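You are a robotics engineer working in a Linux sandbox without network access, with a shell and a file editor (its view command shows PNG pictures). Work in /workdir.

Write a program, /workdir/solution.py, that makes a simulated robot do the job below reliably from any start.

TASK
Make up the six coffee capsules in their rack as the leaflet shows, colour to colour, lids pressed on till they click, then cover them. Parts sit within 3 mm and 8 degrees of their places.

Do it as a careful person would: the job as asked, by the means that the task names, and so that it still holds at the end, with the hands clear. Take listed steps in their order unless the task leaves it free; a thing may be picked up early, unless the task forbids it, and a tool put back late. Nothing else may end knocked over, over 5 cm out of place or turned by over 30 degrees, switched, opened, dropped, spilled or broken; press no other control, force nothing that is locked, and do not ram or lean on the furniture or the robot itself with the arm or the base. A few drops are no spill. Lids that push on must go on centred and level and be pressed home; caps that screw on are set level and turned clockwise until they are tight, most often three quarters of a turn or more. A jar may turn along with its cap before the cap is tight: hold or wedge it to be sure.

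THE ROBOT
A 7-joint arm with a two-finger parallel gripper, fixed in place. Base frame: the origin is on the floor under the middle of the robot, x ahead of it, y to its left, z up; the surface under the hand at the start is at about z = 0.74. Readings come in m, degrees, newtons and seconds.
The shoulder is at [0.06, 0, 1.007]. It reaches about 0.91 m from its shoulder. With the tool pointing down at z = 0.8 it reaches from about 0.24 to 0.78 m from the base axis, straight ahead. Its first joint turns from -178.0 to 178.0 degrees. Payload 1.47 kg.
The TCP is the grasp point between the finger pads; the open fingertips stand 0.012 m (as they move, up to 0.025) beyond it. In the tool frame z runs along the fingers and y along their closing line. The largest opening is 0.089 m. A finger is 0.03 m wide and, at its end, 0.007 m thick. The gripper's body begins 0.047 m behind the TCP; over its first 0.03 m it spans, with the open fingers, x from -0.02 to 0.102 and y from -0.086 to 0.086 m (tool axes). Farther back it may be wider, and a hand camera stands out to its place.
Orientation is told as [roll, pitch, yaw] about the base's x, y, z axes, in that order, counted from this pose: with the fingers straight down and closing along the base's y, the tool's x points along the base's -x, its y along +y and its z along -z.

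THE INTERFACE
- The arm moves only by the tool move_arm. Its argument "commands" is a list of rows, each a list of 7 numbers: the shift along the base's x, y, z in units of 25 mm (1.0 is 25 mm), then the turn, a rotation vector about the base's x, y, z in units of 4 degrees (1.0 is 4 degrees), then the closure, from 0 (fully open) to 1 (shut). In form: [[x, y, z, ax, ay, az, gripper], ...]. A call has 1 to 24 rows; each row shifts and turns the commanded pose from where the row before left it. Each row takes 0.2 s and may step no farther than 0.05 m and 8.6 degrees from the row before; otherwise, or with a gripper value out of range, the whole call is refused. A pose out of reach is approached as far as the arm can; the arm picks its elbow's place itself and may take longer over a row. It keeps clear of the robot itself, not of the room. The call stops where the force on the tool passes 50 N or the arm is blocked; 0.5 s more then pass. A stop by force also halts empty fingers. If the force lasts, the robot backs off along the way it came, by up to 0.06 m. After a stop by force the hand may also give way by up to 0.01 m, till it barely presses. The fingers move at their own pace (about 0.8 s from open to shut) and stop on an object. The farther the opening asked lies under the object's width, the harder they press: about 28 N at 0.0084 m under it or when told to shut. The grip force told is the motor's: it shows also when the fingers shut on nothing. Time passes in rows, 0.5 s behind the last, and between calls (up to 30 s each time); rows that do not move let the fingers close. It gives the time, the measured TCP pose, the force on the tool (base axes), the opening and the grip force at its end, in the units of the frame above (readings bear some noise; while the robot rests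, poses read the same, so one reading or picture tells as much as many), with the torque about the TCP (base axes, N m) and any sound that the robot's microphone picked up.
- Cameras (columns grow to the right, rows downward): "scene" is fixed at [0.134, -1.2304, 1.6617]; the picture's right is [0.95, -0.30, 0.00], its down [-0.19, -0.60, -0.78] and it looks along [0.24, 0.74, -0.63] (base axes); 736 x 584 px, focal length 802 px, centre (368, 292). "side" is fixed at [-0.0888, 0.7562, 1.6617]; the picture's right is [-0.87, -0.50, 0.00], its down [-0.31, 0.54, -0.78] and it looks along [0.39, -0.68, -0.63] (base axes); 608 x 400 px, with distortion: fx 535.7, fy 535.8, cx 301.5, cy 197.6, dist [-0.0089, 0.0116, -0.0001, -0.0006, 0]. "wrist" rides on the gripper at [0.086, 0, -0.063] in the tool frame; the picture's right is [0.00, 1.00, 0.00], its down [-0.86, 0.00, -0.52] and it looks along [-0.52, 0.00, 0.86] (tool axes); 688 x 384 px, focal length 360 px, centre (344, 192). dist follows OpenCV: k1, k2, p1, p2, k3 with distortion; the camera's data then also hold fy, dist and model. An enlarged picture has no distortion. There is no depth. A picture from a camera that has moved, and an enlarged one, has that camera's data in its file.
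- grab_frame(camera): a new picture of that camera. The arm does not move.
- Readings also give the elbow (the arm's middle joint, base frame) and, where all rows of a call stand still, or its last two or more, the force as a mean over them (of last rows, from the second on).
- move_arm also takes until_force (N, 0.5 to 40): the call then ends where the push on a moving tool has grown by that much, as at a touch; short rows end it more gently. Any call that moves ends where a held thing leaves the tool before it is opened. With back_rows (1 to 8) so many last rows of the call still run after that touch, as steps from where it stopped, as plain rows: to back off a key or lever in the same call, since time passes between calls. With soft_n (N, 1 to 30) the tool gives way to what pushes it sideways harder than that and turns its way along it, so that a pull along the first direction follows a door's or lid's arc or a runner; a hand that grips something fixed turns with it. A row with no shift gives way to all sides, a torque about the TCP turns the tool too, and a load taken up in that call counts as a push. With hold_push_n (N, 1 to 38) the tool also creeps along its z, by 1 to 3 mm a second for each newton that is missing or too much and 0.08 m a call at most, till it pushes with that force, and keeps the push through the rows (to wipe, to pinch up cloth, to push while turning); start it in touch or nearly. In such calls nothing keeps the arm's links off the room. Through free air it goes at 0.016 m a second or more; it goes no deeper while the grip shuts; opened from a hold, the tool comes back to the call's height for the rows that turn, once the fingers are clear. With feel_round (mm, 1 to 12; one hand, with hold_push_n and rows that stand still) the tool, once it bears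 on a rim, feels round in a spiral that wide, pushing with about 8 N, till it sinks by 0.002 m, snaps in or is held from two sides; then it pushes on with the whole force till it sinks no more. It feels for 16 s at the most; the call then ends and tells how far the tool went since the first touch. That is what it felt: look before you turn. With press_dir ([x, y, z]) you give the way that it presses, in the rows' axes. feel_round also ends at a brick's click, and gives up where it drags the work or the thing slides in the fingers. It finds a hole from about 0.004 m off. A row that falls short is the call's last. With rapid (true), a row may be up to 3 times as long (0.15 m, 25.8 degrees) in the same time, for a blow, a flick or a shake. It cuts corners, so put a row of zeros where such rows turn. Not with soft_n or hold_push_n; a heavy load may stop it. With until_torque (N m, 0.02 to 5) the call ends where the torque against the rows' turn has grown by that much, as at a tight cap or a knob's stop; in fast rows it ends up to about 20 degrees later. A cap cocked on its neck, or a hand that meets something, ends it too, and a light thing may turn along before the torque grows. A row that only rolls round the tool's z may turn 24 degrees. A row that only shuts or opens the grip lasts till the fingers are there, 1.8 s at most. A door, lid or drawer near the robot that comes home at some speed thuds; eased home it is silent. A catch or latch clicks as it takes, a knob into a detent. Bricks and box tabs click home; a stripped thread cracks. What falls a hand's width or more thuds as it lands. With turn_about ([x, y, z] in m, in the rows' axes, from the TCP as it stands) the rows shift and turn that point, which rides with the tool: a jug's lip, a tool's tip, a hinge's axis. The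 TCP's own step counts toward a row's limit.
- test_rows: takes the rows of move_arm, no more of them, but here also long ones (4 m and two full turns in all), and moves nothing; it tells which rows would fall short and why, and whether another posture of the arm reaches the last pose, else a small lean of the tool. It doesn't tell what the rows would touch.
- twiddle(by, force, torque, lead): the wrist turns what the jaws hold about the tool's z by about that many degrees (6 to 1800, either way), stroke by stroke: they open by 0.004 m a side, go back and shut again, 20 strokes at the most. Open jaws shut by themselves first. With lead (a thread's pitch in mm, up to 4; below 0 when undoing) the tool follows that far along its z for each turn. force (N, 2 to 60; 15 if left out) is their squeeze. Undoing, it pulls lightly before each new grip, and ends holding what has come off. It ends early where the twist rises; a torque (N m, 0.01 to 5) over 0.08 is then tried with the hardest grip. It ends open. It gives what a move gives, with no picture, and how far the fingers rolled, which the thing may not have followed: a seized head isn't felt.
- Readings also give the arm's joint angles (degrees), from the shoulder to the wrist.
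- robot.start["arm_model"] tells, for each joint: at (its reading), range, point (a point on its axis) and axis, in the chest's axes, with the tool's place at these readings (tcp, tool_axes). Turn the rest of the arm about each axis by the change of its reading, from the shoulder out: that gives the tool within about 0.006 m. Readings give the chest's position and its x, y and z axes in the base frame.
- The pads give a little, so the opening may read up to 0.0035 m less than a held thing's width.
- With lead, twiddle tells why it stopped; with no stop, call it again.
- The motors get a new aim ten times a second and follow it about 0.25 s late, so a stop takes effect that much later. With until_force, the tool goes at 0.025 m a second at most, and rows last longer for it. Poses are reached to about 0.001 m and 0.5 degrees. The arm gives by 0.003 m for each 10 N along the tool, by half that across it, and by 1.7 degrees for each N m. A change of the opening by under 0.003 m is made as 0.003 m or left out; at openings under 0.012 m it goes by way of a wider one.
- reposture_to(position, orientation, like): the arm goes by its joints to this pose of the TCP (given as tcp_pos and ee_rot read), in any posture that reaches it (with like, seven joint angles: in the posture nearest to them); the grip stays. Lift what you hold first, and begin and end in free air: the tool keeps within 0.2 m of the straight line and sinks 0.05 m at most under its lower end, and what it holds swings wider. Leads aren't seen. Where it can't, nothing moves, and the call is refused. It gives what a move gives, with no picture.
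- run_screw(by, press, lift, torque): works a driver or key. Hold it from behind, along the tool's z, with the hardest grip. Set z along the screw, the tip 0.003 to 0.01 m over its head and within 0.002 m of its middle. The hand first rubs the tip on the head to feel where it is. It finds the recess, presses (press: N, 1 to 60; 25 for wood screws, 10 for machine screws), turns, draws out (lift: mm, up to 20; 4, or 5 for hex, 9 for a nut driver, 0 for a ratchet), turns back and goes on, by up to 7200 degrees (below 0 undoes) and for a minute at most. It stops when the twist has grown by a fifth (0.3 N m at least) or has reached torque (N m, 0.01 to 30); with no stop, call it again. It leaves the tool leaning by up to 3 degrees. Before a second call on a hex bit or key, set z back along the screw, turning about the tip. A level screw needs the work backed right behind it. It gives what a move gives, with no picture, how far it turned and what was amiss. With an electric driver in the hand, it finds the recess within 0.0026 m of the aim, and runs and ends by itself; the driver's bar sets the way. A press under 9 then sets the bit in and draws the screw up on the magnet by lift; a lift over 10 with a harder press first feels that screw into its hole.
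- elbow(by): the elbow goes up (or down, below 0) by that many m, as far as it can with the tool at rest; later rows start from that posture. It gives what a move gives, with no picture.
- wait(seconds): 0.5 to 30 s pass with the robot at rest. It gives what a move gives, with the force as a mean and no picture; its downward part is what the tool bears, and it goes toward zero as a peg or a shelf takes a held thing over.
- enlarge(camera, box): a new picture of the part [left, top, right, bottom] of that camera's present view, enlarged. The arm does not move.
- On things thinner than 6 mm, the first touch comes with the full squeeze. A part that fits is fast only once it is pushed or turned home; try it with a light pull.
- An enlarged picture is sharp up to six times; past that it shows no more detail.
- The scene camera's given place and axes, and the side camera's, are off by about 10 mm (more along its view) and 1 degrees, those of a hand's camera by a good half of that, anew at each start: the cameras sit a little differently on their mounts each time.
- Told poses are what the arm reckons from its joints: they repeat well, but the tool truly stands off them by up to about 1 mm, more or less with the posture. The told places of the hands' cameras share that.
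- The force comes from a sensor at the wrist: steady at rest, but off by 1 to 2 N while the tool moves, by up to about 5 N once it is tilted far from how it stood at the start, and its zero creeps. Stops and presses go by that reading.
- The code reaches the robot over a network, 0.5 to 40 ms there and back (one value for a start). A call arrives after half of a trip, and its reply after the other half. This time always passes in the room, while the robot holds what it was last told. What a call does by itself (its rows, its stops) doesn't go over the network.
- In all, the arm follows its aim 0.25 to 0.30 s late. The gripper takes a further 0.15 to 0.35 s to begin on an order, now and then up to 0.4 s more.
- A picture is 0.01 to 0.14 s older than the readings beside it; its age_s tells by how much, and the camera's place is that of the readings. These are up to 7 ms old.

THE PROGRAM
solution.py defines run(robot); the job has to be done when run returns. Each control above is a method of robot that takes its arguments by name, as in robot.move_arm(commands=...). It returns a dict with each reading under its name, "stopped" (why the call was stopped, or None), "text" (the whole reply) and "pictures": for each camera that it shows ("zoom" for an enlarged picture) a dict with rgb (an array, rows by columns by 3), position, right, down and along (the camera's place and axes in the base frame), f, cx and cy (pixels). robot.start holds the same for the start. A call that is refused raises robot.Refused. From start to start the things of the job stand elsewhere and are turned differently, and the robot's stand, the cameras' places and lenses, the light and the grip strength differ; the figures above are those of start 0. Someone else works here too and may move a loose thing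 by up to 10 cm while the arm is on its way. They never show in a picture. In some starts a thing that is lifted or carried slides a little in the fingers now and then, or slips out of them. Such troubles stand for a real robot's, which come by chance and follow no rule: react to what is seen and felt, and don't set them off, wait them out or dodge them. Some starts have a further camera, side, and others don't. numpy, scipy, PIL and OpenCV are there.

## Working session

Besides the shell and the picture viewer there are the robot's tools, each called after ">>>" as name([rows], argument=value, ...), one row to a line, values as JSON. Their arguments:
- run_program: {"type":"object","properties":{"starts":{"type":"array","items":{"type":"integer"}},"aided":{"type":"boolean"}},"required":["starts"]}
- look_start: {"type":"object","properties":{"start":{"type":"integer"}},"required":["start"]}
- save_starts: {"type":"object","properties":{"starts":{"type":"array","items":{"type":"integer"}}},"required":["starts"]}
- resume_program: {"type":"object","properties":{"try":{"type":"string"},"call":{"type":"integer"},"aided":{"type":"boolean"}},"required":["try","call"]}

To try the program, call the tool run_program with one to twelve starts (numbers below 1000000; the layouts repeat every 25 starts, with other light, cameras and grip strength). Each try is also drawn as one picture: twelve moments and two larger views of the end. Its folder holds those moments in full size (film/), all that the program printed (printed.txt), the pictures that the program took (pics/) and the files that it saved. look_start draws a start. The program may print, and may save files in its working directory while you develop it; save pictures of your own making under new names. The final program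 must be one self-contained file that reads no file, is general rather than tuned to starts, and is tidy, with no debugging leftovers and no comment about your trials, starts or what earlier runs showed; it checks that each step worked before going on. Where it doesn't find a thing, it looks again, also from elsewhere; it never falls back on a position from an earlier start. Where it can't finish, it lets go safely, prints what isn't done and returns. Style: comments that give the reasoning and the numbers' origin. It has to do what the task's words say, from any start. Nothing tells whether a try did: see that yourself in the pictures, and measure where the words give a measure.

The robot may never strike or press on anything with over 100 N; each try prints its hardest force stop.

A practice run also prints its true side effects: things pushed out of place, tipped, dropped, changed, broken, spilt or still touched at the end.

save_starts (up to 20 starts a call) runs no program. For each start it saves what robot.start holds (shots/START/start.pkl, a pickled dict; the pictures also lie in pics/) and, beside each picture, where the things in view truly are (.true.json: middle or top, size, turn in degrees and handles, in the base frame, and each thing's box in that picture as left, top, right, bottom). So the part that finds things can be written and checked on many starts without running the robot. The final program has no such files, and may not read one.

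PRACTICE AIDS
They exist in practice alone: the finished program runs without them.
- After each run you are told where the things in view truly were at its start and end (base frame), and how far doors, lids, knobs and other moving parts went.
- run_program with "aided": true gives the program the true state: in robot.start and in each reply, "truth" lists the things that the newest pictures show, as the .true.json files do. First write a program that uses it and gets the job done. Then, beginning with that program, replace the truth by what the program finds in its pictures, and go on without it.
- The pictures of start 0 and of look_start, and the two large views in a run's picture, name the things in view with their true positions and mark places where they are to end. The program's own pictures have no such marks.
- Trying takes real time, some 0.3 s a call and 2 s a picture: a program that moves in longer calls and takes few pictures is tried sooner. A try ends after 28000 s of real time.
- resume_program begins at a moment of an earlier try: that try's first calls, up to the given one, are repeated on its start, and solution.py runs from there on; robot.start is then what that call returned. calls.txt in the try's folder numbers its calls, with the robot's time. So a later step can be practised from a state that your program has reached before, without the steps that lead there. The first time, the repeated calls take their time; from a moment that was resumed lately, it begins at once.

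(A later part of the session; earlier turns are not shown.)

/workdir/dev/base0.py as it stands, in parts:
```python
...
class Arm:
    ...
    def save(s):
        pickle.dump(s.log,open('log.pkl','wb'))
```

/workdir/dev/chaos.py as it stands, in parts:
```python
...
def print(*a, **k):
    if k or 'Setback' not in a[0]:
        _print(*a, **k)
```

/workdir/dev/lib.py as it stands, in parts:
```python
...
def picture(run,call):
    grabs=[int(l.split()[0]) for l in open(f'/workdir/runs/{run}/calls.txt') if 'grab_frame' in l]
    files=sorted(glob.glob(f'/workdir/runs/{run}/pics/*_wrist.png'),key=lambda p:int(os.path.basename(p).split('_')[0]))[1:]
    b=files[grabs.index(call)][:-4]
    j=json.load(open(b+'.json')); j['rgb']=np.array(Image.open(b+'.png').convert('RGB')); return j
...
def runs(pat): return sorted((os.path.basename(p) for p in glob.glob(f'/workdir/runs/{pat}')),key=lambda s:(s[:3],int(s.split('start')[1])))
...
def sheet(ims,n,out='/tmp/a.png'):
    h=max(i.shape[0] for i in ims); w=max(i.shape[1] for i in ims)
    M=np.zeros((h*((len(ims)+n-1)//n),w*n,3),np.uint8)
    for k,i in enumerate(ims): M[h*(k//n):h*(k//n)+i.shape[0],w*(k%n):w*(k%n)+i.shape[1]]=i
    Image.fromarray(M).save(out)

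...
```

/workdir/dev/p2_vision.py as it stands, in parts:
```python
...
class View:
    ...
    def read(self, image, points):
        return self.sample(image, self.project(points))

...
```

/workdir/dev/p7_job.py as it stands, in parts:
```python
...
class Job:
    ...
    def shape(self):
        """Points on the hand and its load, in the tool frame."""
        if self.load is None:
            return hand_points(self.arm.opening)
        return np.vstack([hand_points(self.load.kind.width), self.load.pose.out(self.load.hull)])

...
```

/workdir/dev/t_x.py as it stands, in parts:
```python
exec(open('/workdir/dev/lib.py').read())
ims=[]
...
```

```bash
cd /workdir; cat dev/p2_vision.py
```

```text
# ---------------------------------------------------------------------------
# Pictures
# ---------------------------------------------------------------------------

BEIGE = np.array([172.0, 157.0, 124.0])     # the table top, until its tint is measured
SHADES = (*COLOURS, "wood", "pale", "dark")


class View:
    """A wrist picture with the camera's corrected pose and its colour maps.

    Colours are judged as log ratios against the table top, which takes out the
    exposure and the colour cast. In (warm, yellow) the paints lie at about red
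    (0.85, -0.1), gold (0.2, 0.6), teal (-0.7, -0.25); the knob at (0.16, 0.2);
    paper, metal and the clear cover between (-0.03, -0.05) and (-0.06, -0.15).
    """

    def __init__(self, picture, mount, tint, fingertip=None):
        self.picture = picture  #DBG
        told = np.column_stack([picture["right"], picture["down"], picture["along"]])
        self.told = Pose(np.array(picture["position"], float), Rotation.from_matrix(told).as_matrix())
        self.camera = self.told.nudged(mount)
        self.rgb = np.asarray(picture["rgb"], np.float32)
        self.tint = np.asarray(tint, np.float32)
        self.focal = picture["f"]
        self.centre = np.array([picture["cx"], picture["cy"]])
        self.size = np.array(self.rgb.shape[1::-1])
        self.finger_row = self.size[1] if fingertip is None else self.project(fingertip)[1]

    def project(self, points, camera=None):
        local = (camera or self.camera).into(points)
        return local[..., :2] / np.maximum(local[..., 2:], 1e-3) * self.focal + self.centre

    def rays(self, pixels):
        local = np.concatenate([(pixels - self.centre) / self.focal, np.ones_like(pixels[..., :1])], -1)
        return local @ self.camera.axes.T

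    def on_plane(self, pixel, z):
        """Where a pixel's ray meets the level plane at z; None if it never does."""
        ray = self.rays(pixel)
        return self.camera.origin + ray * (z - self.camera.origin[2]) / ray[2] if ray[2] < -0.1 else None

    def contains(self, pixels, margin=1.0):
        return ((pixels > margin) & (pixels < self.size - margin)).all(-1)

    def shows(self, point, radius):
        """Whether a ball lies whole in the picture, above the fingers."""
        pixel, size = self.project(point), radius * self.pixels_per_metre(point)
        return self.contains(pixel, size) and pixel[1] + size < self.finger_row

    def pixels_per_metre(self, point):
        return self.focal / max(self.camera.into(point)[2], 0.02)

    @staticmethod
    def sample(image, pixels):
        if image.ndim == 3:
            return np.stack([View.sample(image[..., k], pixels) for k in range(3)], -1)
        return map_coordinates(image, [pixels[..., 1] - 0.5, pixels[..., 0] - 0.5], order=1, mode="nearest")

    def read(self, image, points):
        return self.sample(image, self.project(points))

    def tones(self, blur):
        """Warmth, yellowness and lightness, all zero on the bare table."""
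        # The offset of 5 % keeps the grain of dark pixels from looking coloured.
        logs = np.log(cv2.GaussianBlur(self.rgb, (0, 0), blur) / self.tint + 0.05)
        warm, yellow, light = logs[..., 0] - logs[..., 1], logs[..., 1] - logs[..., 2], logs[..., 1]
        table = (np.hypot(warm, yellow) < 0.04) & (light > -0.5)
        return warm, yellow, light - (np.median(light[table]) if table.mean() > 0.02 else 0.0)

    @cached_property
    def maps(self):
        """For each paint and material, from 0 to 1, how surely a pixel shows it."""
        warm, yellow, _ = self.tones(0.5)
        maps = {"red": ramp(warm - np.maximum(yellow, 0), 0.22, 0.42),
                "gold": ramp(yellow - 0.4 * np.abs(warm), 0.19, 0.35),
                "teal": ramp(-warm - 0.3 * np.abs(yellow), 0.12, 0.28)}
        plain = np.clip(1 - sum(maps.values()), 0, 1)
        # The tints of the pale materials need more smoothing.
        warm, yellow, light = self.tones(1.2)
        wood = plain * ramp(np.hypot(warm - 0.18, yellow - 0.22), 0.16, 0.08) * ramp(light, -1.2, -0.9)
        lit = ramp(light, -1.3, -0.9)
        grey = ramp(-(warm + yellow), 0.03, 0.08) * ramp(warm, -0.25, -0.15)
        return {**maps, "wood": wood, "pale": (plain - wood) * lit, "dark": (plain - wood) * (1 - lit),
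                "table": ramp(np.hypot(warm, yellow), 0.06, 0.03) * ramp(light, -0.5, -0.3),
                "clear": grey * ramp(light, -0.9, -0.7),
                "paper": grey * ramp(light, -0.25, -0.05)}


# ---------------------------------------------------------------------------
# Fitting outlines to edges
# ---------------------------------------------------------------------------

@dataclass
class Outline:
    """Points of a thing's frame at which a map should fall from 1 to 0."""
    points: np.ndarray
    tangents: np.ndarray
    inner: np.ndarray           # for each point, one on the side where the map is 1

    @staticmethod
    def join(pieces):
        return Outline(*(np.vstack([np.broadcast_to(piece[k], piece[0].shape) for piece in pieces])
                         for k in range(3)))

    def only(self, keep):
        return Outline(self.points[keep], self.tangents[keep], self.inner[keep])

    def moved(self, pose):
        return Outline(pose.out(self.points), self.tangents @ pose.axes.T, pose.out(self.inner))

    def in_picture(self, view, pose):
        """Its pixels, and the unit normals there that point away from the inner side."""
        pixels = view.project(pose.out(self.points))
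        along = view.project(pose.out(self.points + 1e-4 * self.tangents)) - pixels
        normals = along[:, ::-1] * [1, -1] / np.linalg.norm(along, axis=1, keepdims=True).clip(1e-9)
        side = ((pixels - view.project(pose.out(self.inner))) * normals).sum(1)
        return pixels, normals * np.where(side < 0, -1.0, 1.0)[:, None]


def find_edges(view, image, pose, outline, reach):
    """Search across an outline for its edges: (points, edge pixels, normals).

    The map picks the right edge; the plain colour step beside it gives its place
    to a fraction of a pixel, free of the map's thresholds.
    """
    pixels, normals = outline.in_picture(view, pose)
    span = max(reach * view.pixels_per_metre(pose.origin), 2.0) + 2.0
    steps = np.arange(-span, span + 0.01, 0.5)
    lines = pixels[:, None] + normals[:, None] * steps[:, None]
    fall = -gaussian_filter1d(view.sample(image, lines), 2.0, axis=1, order=1, mode="nearest")
    best = (fall * (1 - 0.5 * (steps / span) ** 2))[:, 4:-4].argmax(1) + 4
    rows = np.arange(len(best))
    found = (fall[rows, best] > 0.06) & view.contains(lines[rows, best], 2.5)

    colours = view.sample(view.rgb, lines)
    step = colours[rows, best - 4] - colours[rows, best + 4]
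    slope = -gaussian_filter1d((colours * step[:, None]).sum(-1), 1.4, axis=1, order=1, mode="nearest")
    peak = np.where(np.abs(np.arange(len(steps)) - best[:, None]) <= 3, slope, -np.inf).argmax(1)
    left, middle, right = (slope[rows, peak + k] for k in (-1, 0, 1))
    shift = np.clip(0.5 * (left - right) / np.minimum(left - 2 * middle + right, -1e-6), -1, 1)
    edges = pixels + normals * (steps[peak] + 0.5 * shift)[:, None]
    return outline.points[found], edges[found], normals[found]


def fit_pose(views, pose, outlines, slack, reaches):
    """Move a pose until its outlines lie on the pictures' edges.

    outlines(view, pose) lists (map, Outline) pairs. slack tells how far the pose
    may be off along and about (radians) its own axes; zero holds that freedom.
    reaches are the search widths, coarse to fine. Gives the pose and the share
    of the outline that ended within a pixel of an edge.
    """
    slack = np.asarray(slack, float)
    basis = np.diag(slack)[slack > 0]
    first, state, share = pose, np.zeros(len(basis)), 0.0
    for reach in reaches:
        sought = [(view, *pair) for view in views for pair in outlines(view, pose)]
        found = [(view, *find_edges(view, image, pose, outline, reach)) for view, image, outline in sought]

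        def misses(trial):
            moved = first.nudged(trial @ basis)
            return np.concatenate([((view.project(moved.out(points)) - edges) * normals).sum(1)
                                   for view, points, edges, normals in found])

        if len(misses(state)) < 8:
            return pose, 0.0
        # Gauss-Newton; an edge counts for less the farther off it is.
        tolerated = max(0.25 * reach * np.median([view.pixels_per_metre(pose.origin) for view in views]), 0.6)
        for _ in range(4):
            miss = misses(state)
            slopes = np.column_stack([(misses(state + 0.01 * unit) - miss) / 0.01 for unit in np.eye(len(state))])
            weighted = slopes.T / (1 + (miss / tolerated) ** 2)
            state = state - np.linalg.solve(weighted @ slopes + np.eye(len(state)), weighted @ miss + state)
        pose = first.nudged(state @ basis)
        visible = sum(view.contains(view.project(pose.out(outline.points))).sum() for view, _, outline in sought)
        share = (np.abs(misses(state)) < 1.0).sum() / max(visible, 1)
    return pose, share


def contrast(view, pose, pairs, offset=0.0015):
    """How fully the maps are 1 just inside the outlines and 0 just outside: 1 at best."""
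    steps = []
    for image, outline in pairs:
        pixels, normals = outline.in_picture(view, pose)
        across = normals * max(offset * view.pixels_per_metre(pose.origin), 1.5)
        step = view.sample(image, pixels - across) - view.sample(image, pixels + across)
        steps.append(step * view.contains(pixels))
    return float(np.concatenate(steps).mean())


def round_outline(kind, eye):
    """The edges of a part's colour, as seen from the point eye of its frame."""
    out = circle(40)
    round_about = np.cross(UP, out)
    wall_seen = out @ eye > kind.radius
    (_, low), (_, high) = kind.painted
    pieces = []
    for (radius, z), end_seen in zip(kind.painted, (eye[2] < low, eye[2] > high)):
        rim = out * radius + UP * z
        if kind is PAD:         # a band between plain ends
            keep = out @ eye > kind.radius + 0.25 * np.hypot(*eye[:2])
            pieces.append((rim[keep], round_about[keep], out[keep] * kind.radius + UP * (low + high) / 2))
        else:                   # painted all over, so only the silhouette shows
            keep = wall_seen != end_seen
            pieces.append((rim[keep], round_about[keep], kind.middle))
    away = np.hypot(*eye[:2])
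    if away > 0.4 * abs(eye[2] - low):
        grazing = np.degrees(np.arccos(min(kind.radius / away, 1.0)))
        heights = np.arange(low + 0.002, high - 0.001, 0.004)[:, None]
        for side in (-1, 1):
            flank = turn("z", heading(eye) + side * grazing)[:, 0] * kind.painted[1][0]
            pieces.append((flank + UP * heights, UP, UP * heights))
    top = UP * kind.body[1]
    if kind.disc and eye[2] > top[2] + 0.25 * away:
        pieces.append((out * kind.disc + top, round_about, out * kind.disc * (0.5 if kind is PAD else 1.5) + top))
    return Outline.join(pieces)


def cover_outline(eye, sure):
    """The cover's silhouette: a wall's upper edge, or its lower one where its outside shows.

    A wall seen from outside is so clear that its edge is not a sure one.
    """
    pieces = []
    for axis in (0, 1):
        across, along = np.eye(3)[axis], np.eye(3)[1 - axis]
        length = COVER_HALF[1 - axis] - 0.006
        for side in (-1, 1):
            wall_seen = side * eye[axis] > COVER_HALF[axis]
            if not (sure and wall_seen):
                level = UP * (0.0 if wall_seen else COVER_HEIGHT)
                edge = side * COVER_HALF[axis] * across + np.arange(-length, length, 0.008)[:, None] * along
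                pieces.append((edge + level, along, level))
    return Outline.join(pieces)


# ---------------------------------------------------------------------------
# Parts, and finding those that stand on the table
# ---------------------------------------------------------------------------

SAME_SPOT = 0.022               # two parts on the table cannot be nearer than a pad's width


@dataclass(eq=False)
class Part:
    kind: Kind
    colour: str                 # "wood" for the cover, by its knob
    pose: Pose
    score: float = 1.0          # how well it matched the picture
    standing: bool = True       # upright on the table, ready to be taken to its place

    def __str__(self):
        return "cover" if self.kind is COVER else f"{self.colour} {self.kind.name}"

    @property
    def sort(self):
        return self.kind, self.colour

    @property
    def middle(self):
        return self.pose.out(self.kind.middle)

    @property
    def hull(self):
        """Points on its outside, in its own frame."""
        if self.kind is not COVER:
            return np.vstack([circle(12) * self.kind.radius + UP * z for z in self.kind.body])
        # Where the cover is known by its knob alone, it may be turned any way.
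        corner = circle(24) * np.hypot(*COVER_HALF)
        rim = np.clip(corner * 2, [*np.negative(COVER_HALF), 0], [*COVER_HALF, 0]) if self.standing else corner
        return np.vstack([rim, rim + UP * COVER_HEIGHT])

    def gaps(self, points):
        """How far these points are from it."""
        local = self.pose.into(points)
        gaps = from_cylinder(local, self.kind.radius, self.kind.body[1])
        if self.kind is COVER:
            return np.minimum(gaps, from_box(local, self.hull.min(0), self.hull.max(0)))
        return gaps

    def outlines(self, view, pose):
        eye = pose.into(view.camera.origin)
        pairs = [(view.maps[self.colour], round_outline(self.kind, eye))]
        return pairs + [(view.maps["clear"], cover_outline(eye, sure=True))] if self.kind is COVER else pairs

    def is_gone_from(self, view):
        """Whether a picture shows bare table at its spot. That its colour is missing may be mere gloss."""
        inside, top = circle(12) * self.kind.radius, UP * self.kind.body[1]
        points = self.pose.out(np.vstack([0.7 * inside + self.kind.middle, 0.4 * inside + top]))
        colour, table = (view.read(view.maps[name], points).mean() for name in (self.colour, "table"))
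        return view.shows(self.middle, self.kind.radius) and colour < 0.1 and table > 0.4


def patches(view, image, z, least, most):
    """The centre pixels of a map's patches whose area on the plane z is within limits (m^2)."""
    _, _, stats, centres = cv2.connectedComponentsWithStats((image > 0.5).astype(np.uint8))
    for area, centre in zip(stats[1:, cv2.CC_STAT_AREA], centres[1:] + 0.5):
        point = view.on_plane(centre, z)
        if point is not None and area >= 12 and least < area / view.pixels_per_metre(point) ** 2 < most:
            yield centre


def find_parts(view, table, wanted):
    """The cups, pads and lids that stand upright on the table, at the points that wanted() allows."""
    guesses = []
    for colour in COLOURS:
        # From half a pad's disc up to two lids.
        for centre in patches(view, view.maps[colour], table + 0.012, 6e-5, 3e-3):
            if not wanted(view.on_plane(centre, table + 0.012)):
                continue
            # A pad's patch is either its disc or its band.
            for kind, z in ((CUP, 0.014), (LID, 0.006), (PAD, 0.019), (PAD, 0.0)):
                part = Part(kind, colour, Pose.level(*view.on_plane(centre, table + z)[:2], table))
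                part.pose, _ = fit_pose([view], part.pose, part.outlines, (0.01, 0.01, 0, 0, 0, 0),
                                        (0.007, 0.003, 0.0015))
                part.score = contrast(view, part.pose, part.outlines(view, part.pose))
                guesses.append(part)
    found = []
    for part in sorted(guesses, key=lambda part: -part.score):
        # A pad's band, taken for another pad's disc, scores up to 0.4; a far and blurred pad some 0.5.
        if part.score > 0.45 and all(distance(part.middle, other.middle) > SAME_SPOT for other in found):
            found.append(part)
    return found


def find_cover(view, floor):
    """The cover that rests at the height floor, by its wooden knob and its outline; None if it is not seen."""
    def clearness(pose, offset):
        walls = cover_outline(pose.into(view.camera.origin), sure=False)
        return contrast(view, pose, [(view.maps["clear"], walls)], offset)

    found = []
    for centre in patches(view, view.maps["wood"], floor + KNOB_TOP, 2e-4, 1.2e-3):
        knob = view.on_plane(centre, floor + KNOB_TOP - 0.008)
        guesses = [Pose.level(*knob[:2], floor, yaw) for yaw in range(0, 180, 5)]
        cover = Part(COVER, "wood", max(guesses, key=lambda pose: clearness(pose, 0.012)))
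        cover.pose, _ = fit_pose([view], cover.pose, cover.outlines, (0.005, 0.005, 0, 0, 0, 0.1), (0.01, 0.005, 0.002))
        # Reflections in its top, or the picture's border, hide part of the outline: half the contrast counts as full.
        cover.score = min(2 * clearness(cover.pose, 0.005), 1.0)
        found.append(cover)
    return max((cover for cover in found if cover.score > 0.55), key=lambda cover: cover.score, default=None)


def cover_twist(view, pose):
    """How far the held cover is turned from a pose: to where the edges of its top lie on colour steps.

    So close up, reflections and the rack behind it spoil the maps, but each edge is still a step of some kind.
    """
    logs, top = np.log(cv2.GaussianBlur(view.rgb, (0, 0), 1.0) + 10), cover_outline(UP, sure=True)

    def sharpness(change):
        pixels, normals = top.in_picture(view, pose @ Pose.level(0, 0, *change))
        steps = np.abs(view.sample(logs, pixels + 1.5 * normals) - view.sample(logs, pixels - 1.5 * normals))
        # A step of 15 % counts in full, so that a few strong edges behind it cannot outweigh its own.
        return ramp(steps.max(1), 0.0, 0.15)[view.contains(pixels, 3)].mean()

    # It may have slid down by some millimetres as well.
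    return max(lattice(np.arange(-5, 3) * 0.001, np.arange(-15, 15.1, 0.3)), key=sharpness)[1]


# ---------------------------------------------------------------------------
# The rack and the leaflet
# ---------------------------------------------------------------------------

def ring_outlines(rows, filled):
    """The outer edges of the six rings; if filled, less what capsules would hide."""
    def outlines(view, pose):
        eye, out, pairs = pose.into(view.camera.origin), circle(36), []
        for index, hole in enumerate(HOLES):
            ring = Outline.join([(hole + out * RING_RADIUS, np.cross(UP, out), hole)])
            if filled:
                sight = ring.points + (eye - ring.points) * np.array([0.006, 0.012, 0.018])[:, None, None] / eye[2]
                gaps = np.linalg.norm((sight[:, :, None] - HOLES)[..., :2], axis=-1)
                ring = ring.only(gaps.min((0, 2)) > LID.radius + 0.003)
            pairs.append((view.maps[rows[index // 2]], ring))
        return pairs
    return outlines


def find_rack(view, top, orders, filled=False):
    """The best rack in a picture: (score, pose, colours of the rows).

    Any two patches of one colour that lie a hole's pitch apart may be a row.
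    """
    best = (0.0, None, None)
    for colour in COLOURS:
        spots = [view.on_plane(centre, top) for centre in patches(view, view.maps[colour], top, 4e-4, 3e-3)]
        for one, other in combinations(spots, 2):
            middle, across = (one + other) / 2, other - one
            if abs(np.linalg.norm(across) - 2 * HOLES[1, 0]) > 0.009:
                continue
            row = Pose.level(*middle, heading(across * np.sign(across @ (middle - SHOULDER))))
            for rows in orders:
                outlines = ring_outlines(rows, filled)
                pose = row @ Pose.level(0, -HOLES[2 * rows.index(colour), 1], 0)
                pose, _ = fit_pose([view], pose, outlines, (0.01, 0.01, 0.01, 0, 0, 0.1), (0.008, 0.004, 0.002))
                best = max(best, (contrast(view, pose, outlines(view, pose)), pose, rows), key=lambda found: found[0])
    return best


def calibrate(pictures, tint, top, rows):
    """The camera's mount error and the rack's pose, from pictures all round it.

    The rack stands still while the hand turns, so one correction of the mount
    has to bring the rings of all pictures to the same place. The block's top,
    known from a touch, fixes the camera's place along the tool.
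    """
    sightings = []
    for picture in pictures:
        view = View(picture, np.zeros(6), tint)
        score, pose, _ = find_rack(view, top, [rows])
        if score > 0.35:
            outlines = ring_outlines(rows, False)
            pose, _ = fit_pose([view], pose, outlines, (0.01, 0.01, 0.01, 0.03, 0.03, 0.03), (0.003, 0.0015))
            found = [find_edges(view, image, pose, ring, 0.001) for image, ring in outlines(view, pose)]
            sightings.append((view, pose, *(np.vstack(column) for column in zip(*found))))
    if len(sightings) < 4:
        return None

    def misses(state):
        rack, mount = Pose.level(state[0], state[1], top, state[2]), state[3:]
        pixels = [((view.project(rack.out(points), view.told.nudged(mount)) - edges) * normals).sum(1)
                  for view, _, points, edges, normals in sightings]
        # The mount is told to be off by some 6 mm and 0.6 degrees.
        return np.concatenate([*pixels, mount[:3] / 0.006, mount[3:] / 0.01])

    first = sightings[0][1]
    fit = least_squares(misses, [*first.origin[:2], first.yaw, *np.zeros(6)], loss="soft_l1", f_scale=0.5,
                        x_scale=[1e-3, 1e-3, 0.3, 1e-3, 1e-3, 1e-3, 3e-3, 3e-3, 3e-3])
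    CAL.append((len(sightings), np.median(np.abs(fit.fun))))  #DBG
    if np.median(np.abs(fit.fun)) > 1.5:
        return None
    return fit.x[3:], Pose.level(fit.x[0], fit.x[1], top, fit.x[2])


def table_tint(picture):
    """The commonest of a picture's beige colours."""
    rgb = cv2.blur(np.asarray(picture["rgb"], np.float32), (5, 5))[::4, ::4].reshape(-1, 3) + 1.0
    ratios = -np.diff(np.log(rgb / BEIGE))
    beige = (np.abs(ratios) < 0.15).all(1) & (rgb[:, 1] > 0.6 * BEIGE[1])
    if beige.mean() < 0.05:
        return BEIGE
    counts, *bounds = np.histogram2d(*ratios[beige].T, bins=15, range=[(-0.15, 0.15)] * 2)
    peak = np.unravel_index(cv2.blur(counts, (2, 2)).argmax(), counts.shape)
    near = np.linalg.norm(ratios - [bounds[k][peak[k]] for k in (0, 1)], axis=1) < 0.04
    return np.median(rgb[beige & near], axis=0)


def leaflet_outlines(view, pose):
    """Its foot and the lower half of its sides."""
    rising, sideways = np.array([np.cos(LEAFLET_SLOPE), 0, np.sin(LEAFLET_SLOPE)]), np.array([0.0, 1.0, 0.0])
    foot = np.linspace(-0.95, 0.95, 30)[:, None] * LEAFLET_HALF * sideways
    spine = np.linspace(0.02, 0.5, 15)[:, None] * LEAFLET_LENGTH * rising
    sides = [(spine + side * LEAFLET_HALF * sideways, rising, spine) for side in (-1, 1)]
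    return [(1 - view.maps["table"], Outline.join([(foot, sideways, foot + 0.02 * rising), *sides]))]


def find_leaflet(views, table, around):
    """The leaflet's pose, or None. Its foot is the one long line with table before and paper behind."""
    cell = 0.005
    steps = np.arange(-150, 151) * cell
    ground = lattice(around[0] + steps, around[1] + steps, [table])
    votes, seen = np.zeros(len(ground)), np.zeros(len(ground))
    for view in views:
        pixels = view.project(ground)
        paper, bare = (view.sample(view.maps[name], pixels) * view.contains(pixels) for name in ("paper", "table"))
        votes += paper - bare
        seen += paper + bare
    plan = (votes / (seen + 0.5)).reshape(len(steps), -1).astype(np.float32)
    patch = lattice(steps[95:-95], steps[95:-95], [0.0])
    best = (0.0, None)
    for yaw in azimuth(around) + np.arange(-90, 91, 2):
        behind, aside, _ = Pose.level(0, 0, 0, yaw).into(patch).T
        inside = (behind > 0) & (behind < 0.04) & (np.abs(aside) < LEAFLET_HALF)
        border = (np.abs(behind - 0.005) < 0.035) & (np.abs(aside) < LEAFLET_HALF + 0.04) & ~inside
        kernel = (inside / inside.sum() - border / border.sum()).reshape(len(steps) - 190, -1) / 2
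        match = cv2.filter2D(plan, -1, kernel, borderType=cv2.BORDER_CONSTANT)
        best = max(best, (match.max(), Pose.level(*ground[match.argmax()], yaw)), key=lambda found: found[0])
    CAL.append(best[0])  #DBG
    if best[0] < 0.4:
        return None
    return fit_pose(views, best[1], leaflet_outlines, (0.01, 0.01, 0, 0, 0, 0.05), (0.015, 0.008, 0.004))[0]


CAL = []  #DBG
```

```bash
cd /workdir; python3 - <<'E'
from PIL import Image
a=Image.open('/workdir/runs/037_start18/pics/478_wrist.png').convert('RGB'); b=Image.open('/workdir/runs/037_start18/pics/479_zoom.png').convert('RGB')
print(a.size,b.size)
M=Image.new('RGB',(a.width+b.width,max(a.height,b.height))); M.paste(a,(0,0)); M.paste(b,(a.width,0)); M.save('/tmp/b.png')
E
cat > /tmp/ends.py <<'E'
exec(open('/workdir/dev/lib.py').read())
import sys
pat=sys.argv[1]
ims=[]
for run in runs(pat):
    lines=[l.split() for l in open(f'/workdir/runs/{run}/calls.txt')]
    grabs=[int(l[0]) for l in lines if 'grab_frame' in l]
    p=picture(run,grabs[-1]); im=p['rgb'][:, 100:588].copy()
    cv2.putText(im,run,(3,14),0,.5,(255,0,255),1); ims.append(im)
sheet(ims,4)
E
python3 /tmp/ends.py '035_*'
```

```text
(688, 384) (736, 584)
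```

View /tmp/b.png

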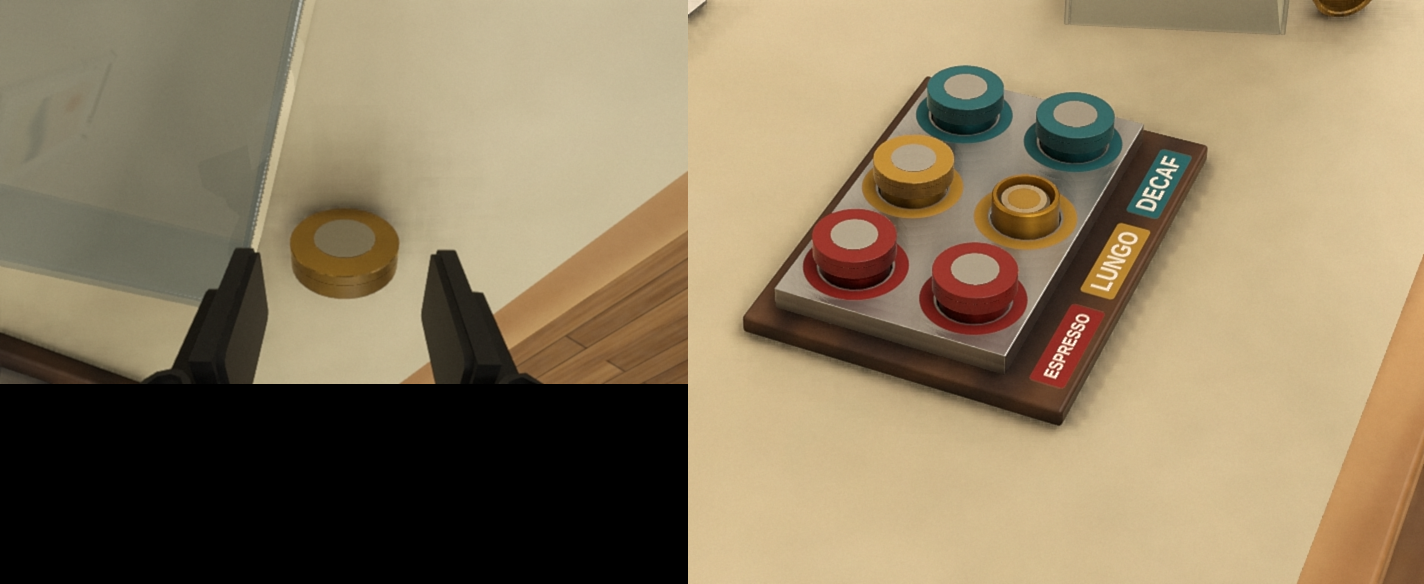

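View /tmp/a.png

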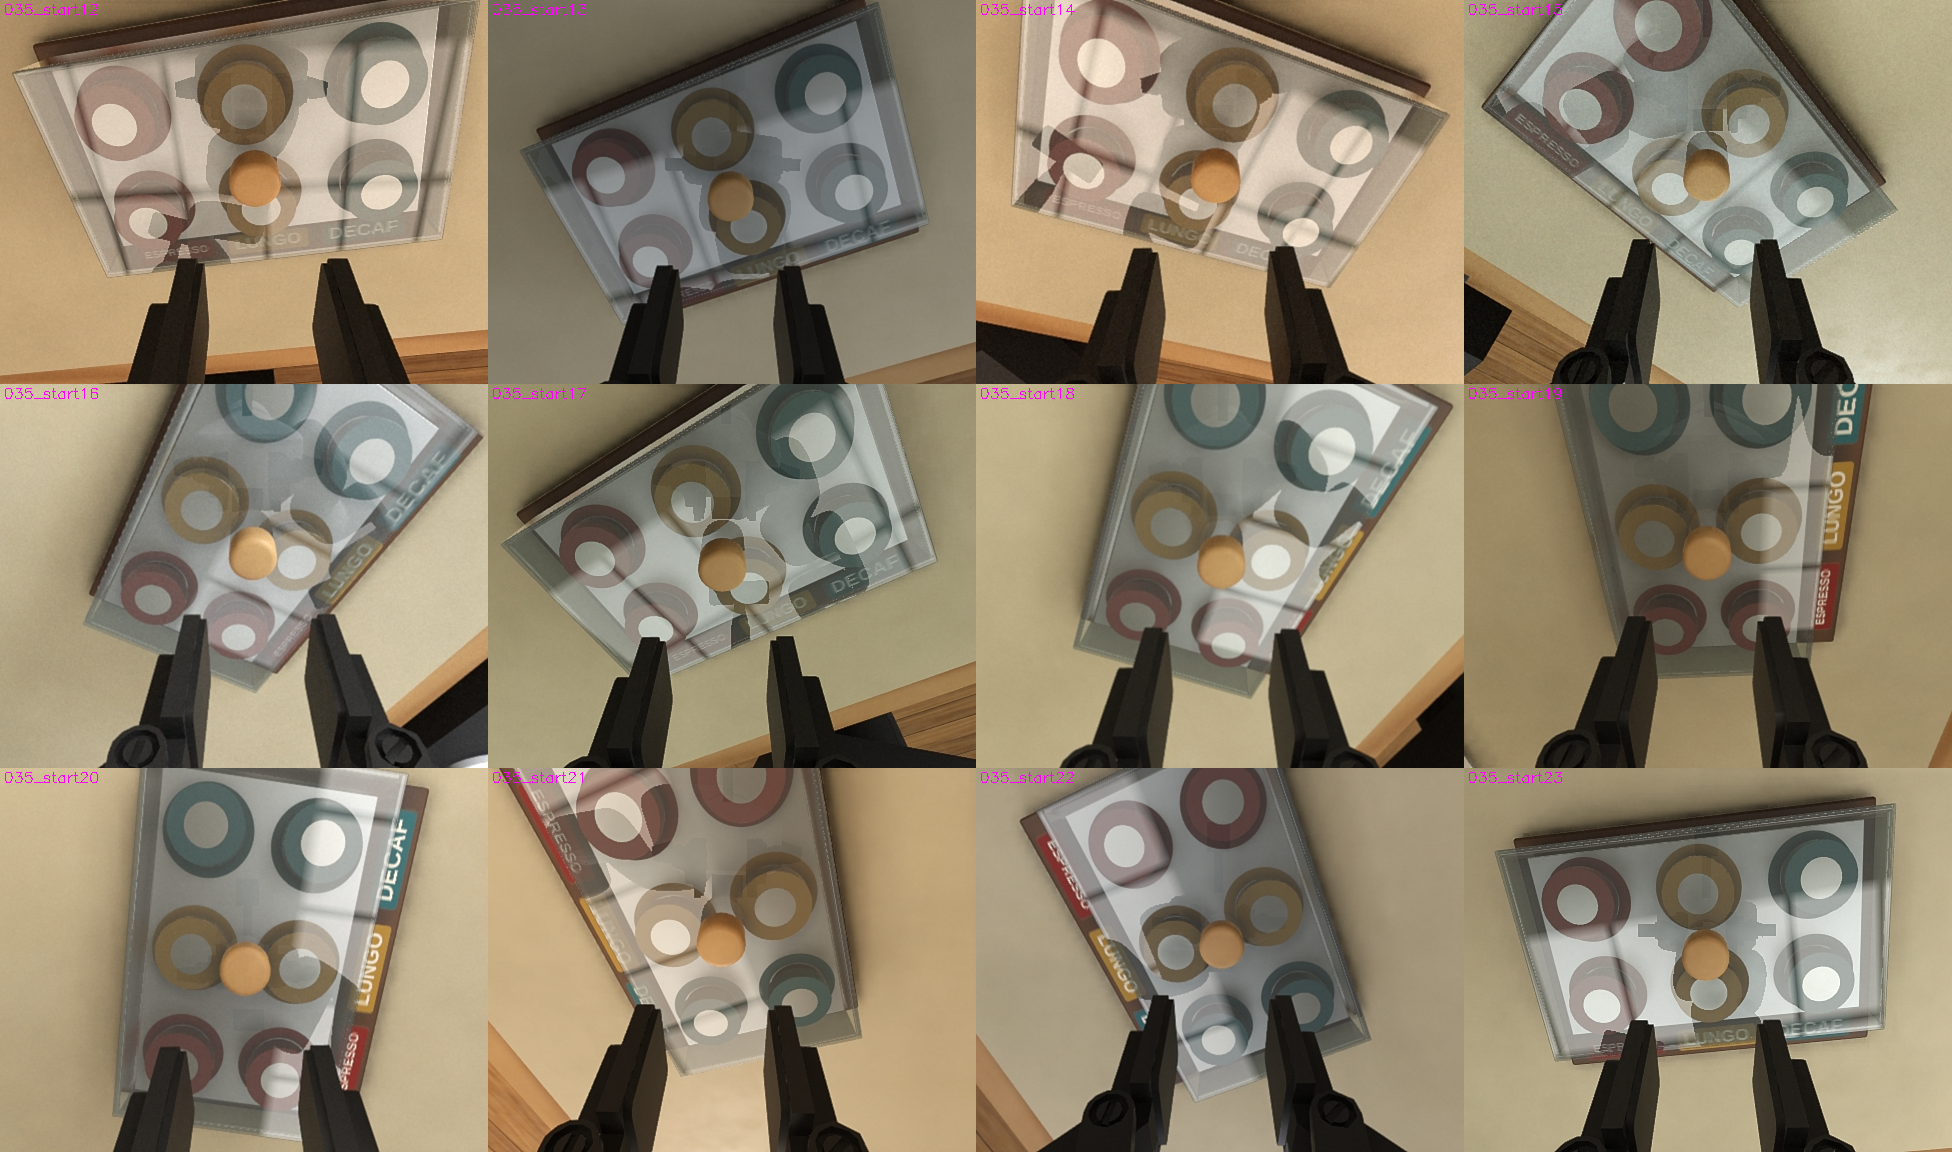

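```bash
cd /workdir; cat > /tmp/pads.py <<'E'
exec(open('/workdir/dev/lib.py').read())
ims=[]
for run,backs in (('035_start16',(29,33,37)),('035_start17',(29,33,37)),('035_start20',(29,33,37)),('035_start21',(29,33,37))):
    lines=[l.split() for l in open(f'/workdir/runs/{run}/calls.txt')]
    grabs=[int(l[0]) for l in lines if 'grab_frame' in l]
    for b in backs:
        p=picture(run,grabs[-b]); im=p['rgb'][:, 40:648].copy()
        cv2.putText(im,f"{run} {grabs[-b]}",(3,14),0,.5,(255,0,255),1); ims.append(im)
sheet(ims,3)
E
python3 /tmp/pads.py; for s in 12 13 14 15 16 23; do echo $s; cat runs/035_start$s/printed.txt; done
```

```text
12
Setback: the arm stopped on its way (stopped in row 6: the held thing left the tool; the commanded pose is now the measured one).
Done: six cups, pads and clicked lids are in the rack, under the cover.
13
Setback: the fingers missed the red cup.
Done: six cups, pads and clicked lids are in the rack, under the cover.
14
Setback: the fingers missed the gold lid.
Done: six cups, pads and clicked lids are in the rack, under the cover.
15
Setback: the fingers missed the red cup.
Done: six cups, pads and clicked lids are in the rack, under the cover.
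16
Setback: the fingers missed the red cup.
Setback: the arm stopped on its way (stopped in row 16: the held thing left the tool; the commanded pose is now the measured one).
Setback: the arm stopped on its way (stopped in row 8: the held thing left the tool; the commanded pose is now the measured one).
Done: six cups, pads and clicked lids are in the rack, under the cover.
23
Setback: the arm stopped on its way (stopped in row 1: the held thing left the tool; the commanded pose is now the measured one).
Done: six cups, pads and clicked lids are in the rack, under the cover.
```

View /tmp/a.png

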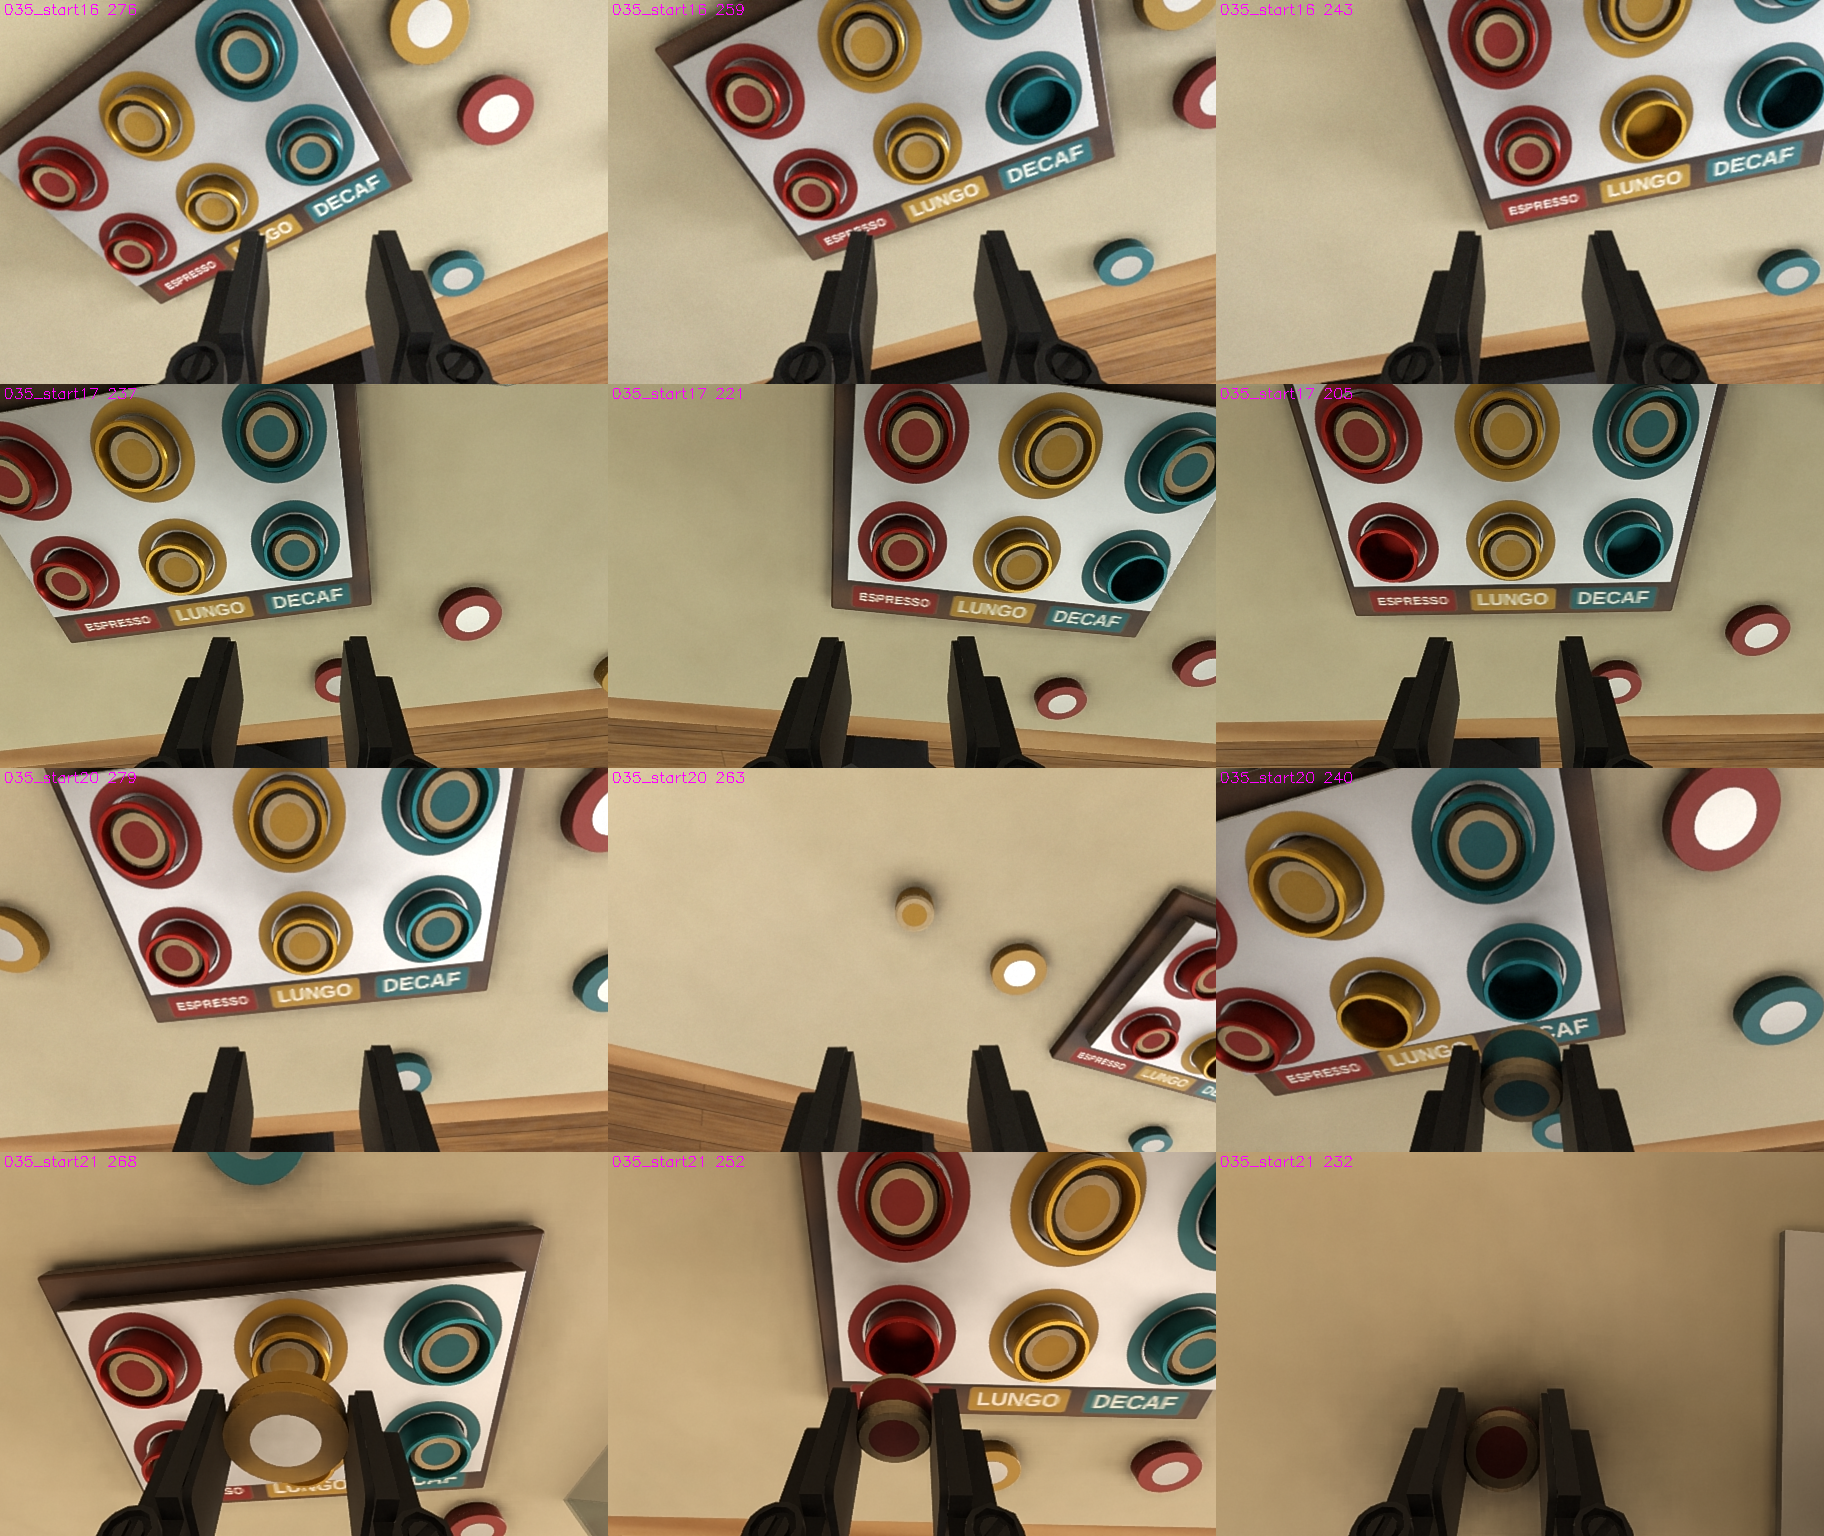

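```bash
cd /workdir; cat > /tmp/x.py <<'E'
exec(open('/workdir/dev/lib.py').read())
ims=[]
run='035_start21'
lines=[l.split() for l in open(f'/workdir/runs/{run}/calls.txt')]
grabs=[int(l[0]) for l in lines if 'grab_frame' in l]
p=picture(run,grabs[grabs.index(252)+1]); ims.append(p['rgb'][:, 40:648].copy())
for f in sorted(glob.glob('/workdir/runs/035_start18/film/*.png'))[:8]:
    im=np.array(Image.open(f).convert('RGB')); im=cv2.resize(im,(608,int(608*im.shape[0]/im.shape[1]))); cv2.putText(im,os.path.basename(f),(3,14),0,.5,(255,0,255),1); ims.append(im)
sheet(ims,3)
E
python3 /tmp/x.py
```

```text
(no output)
```

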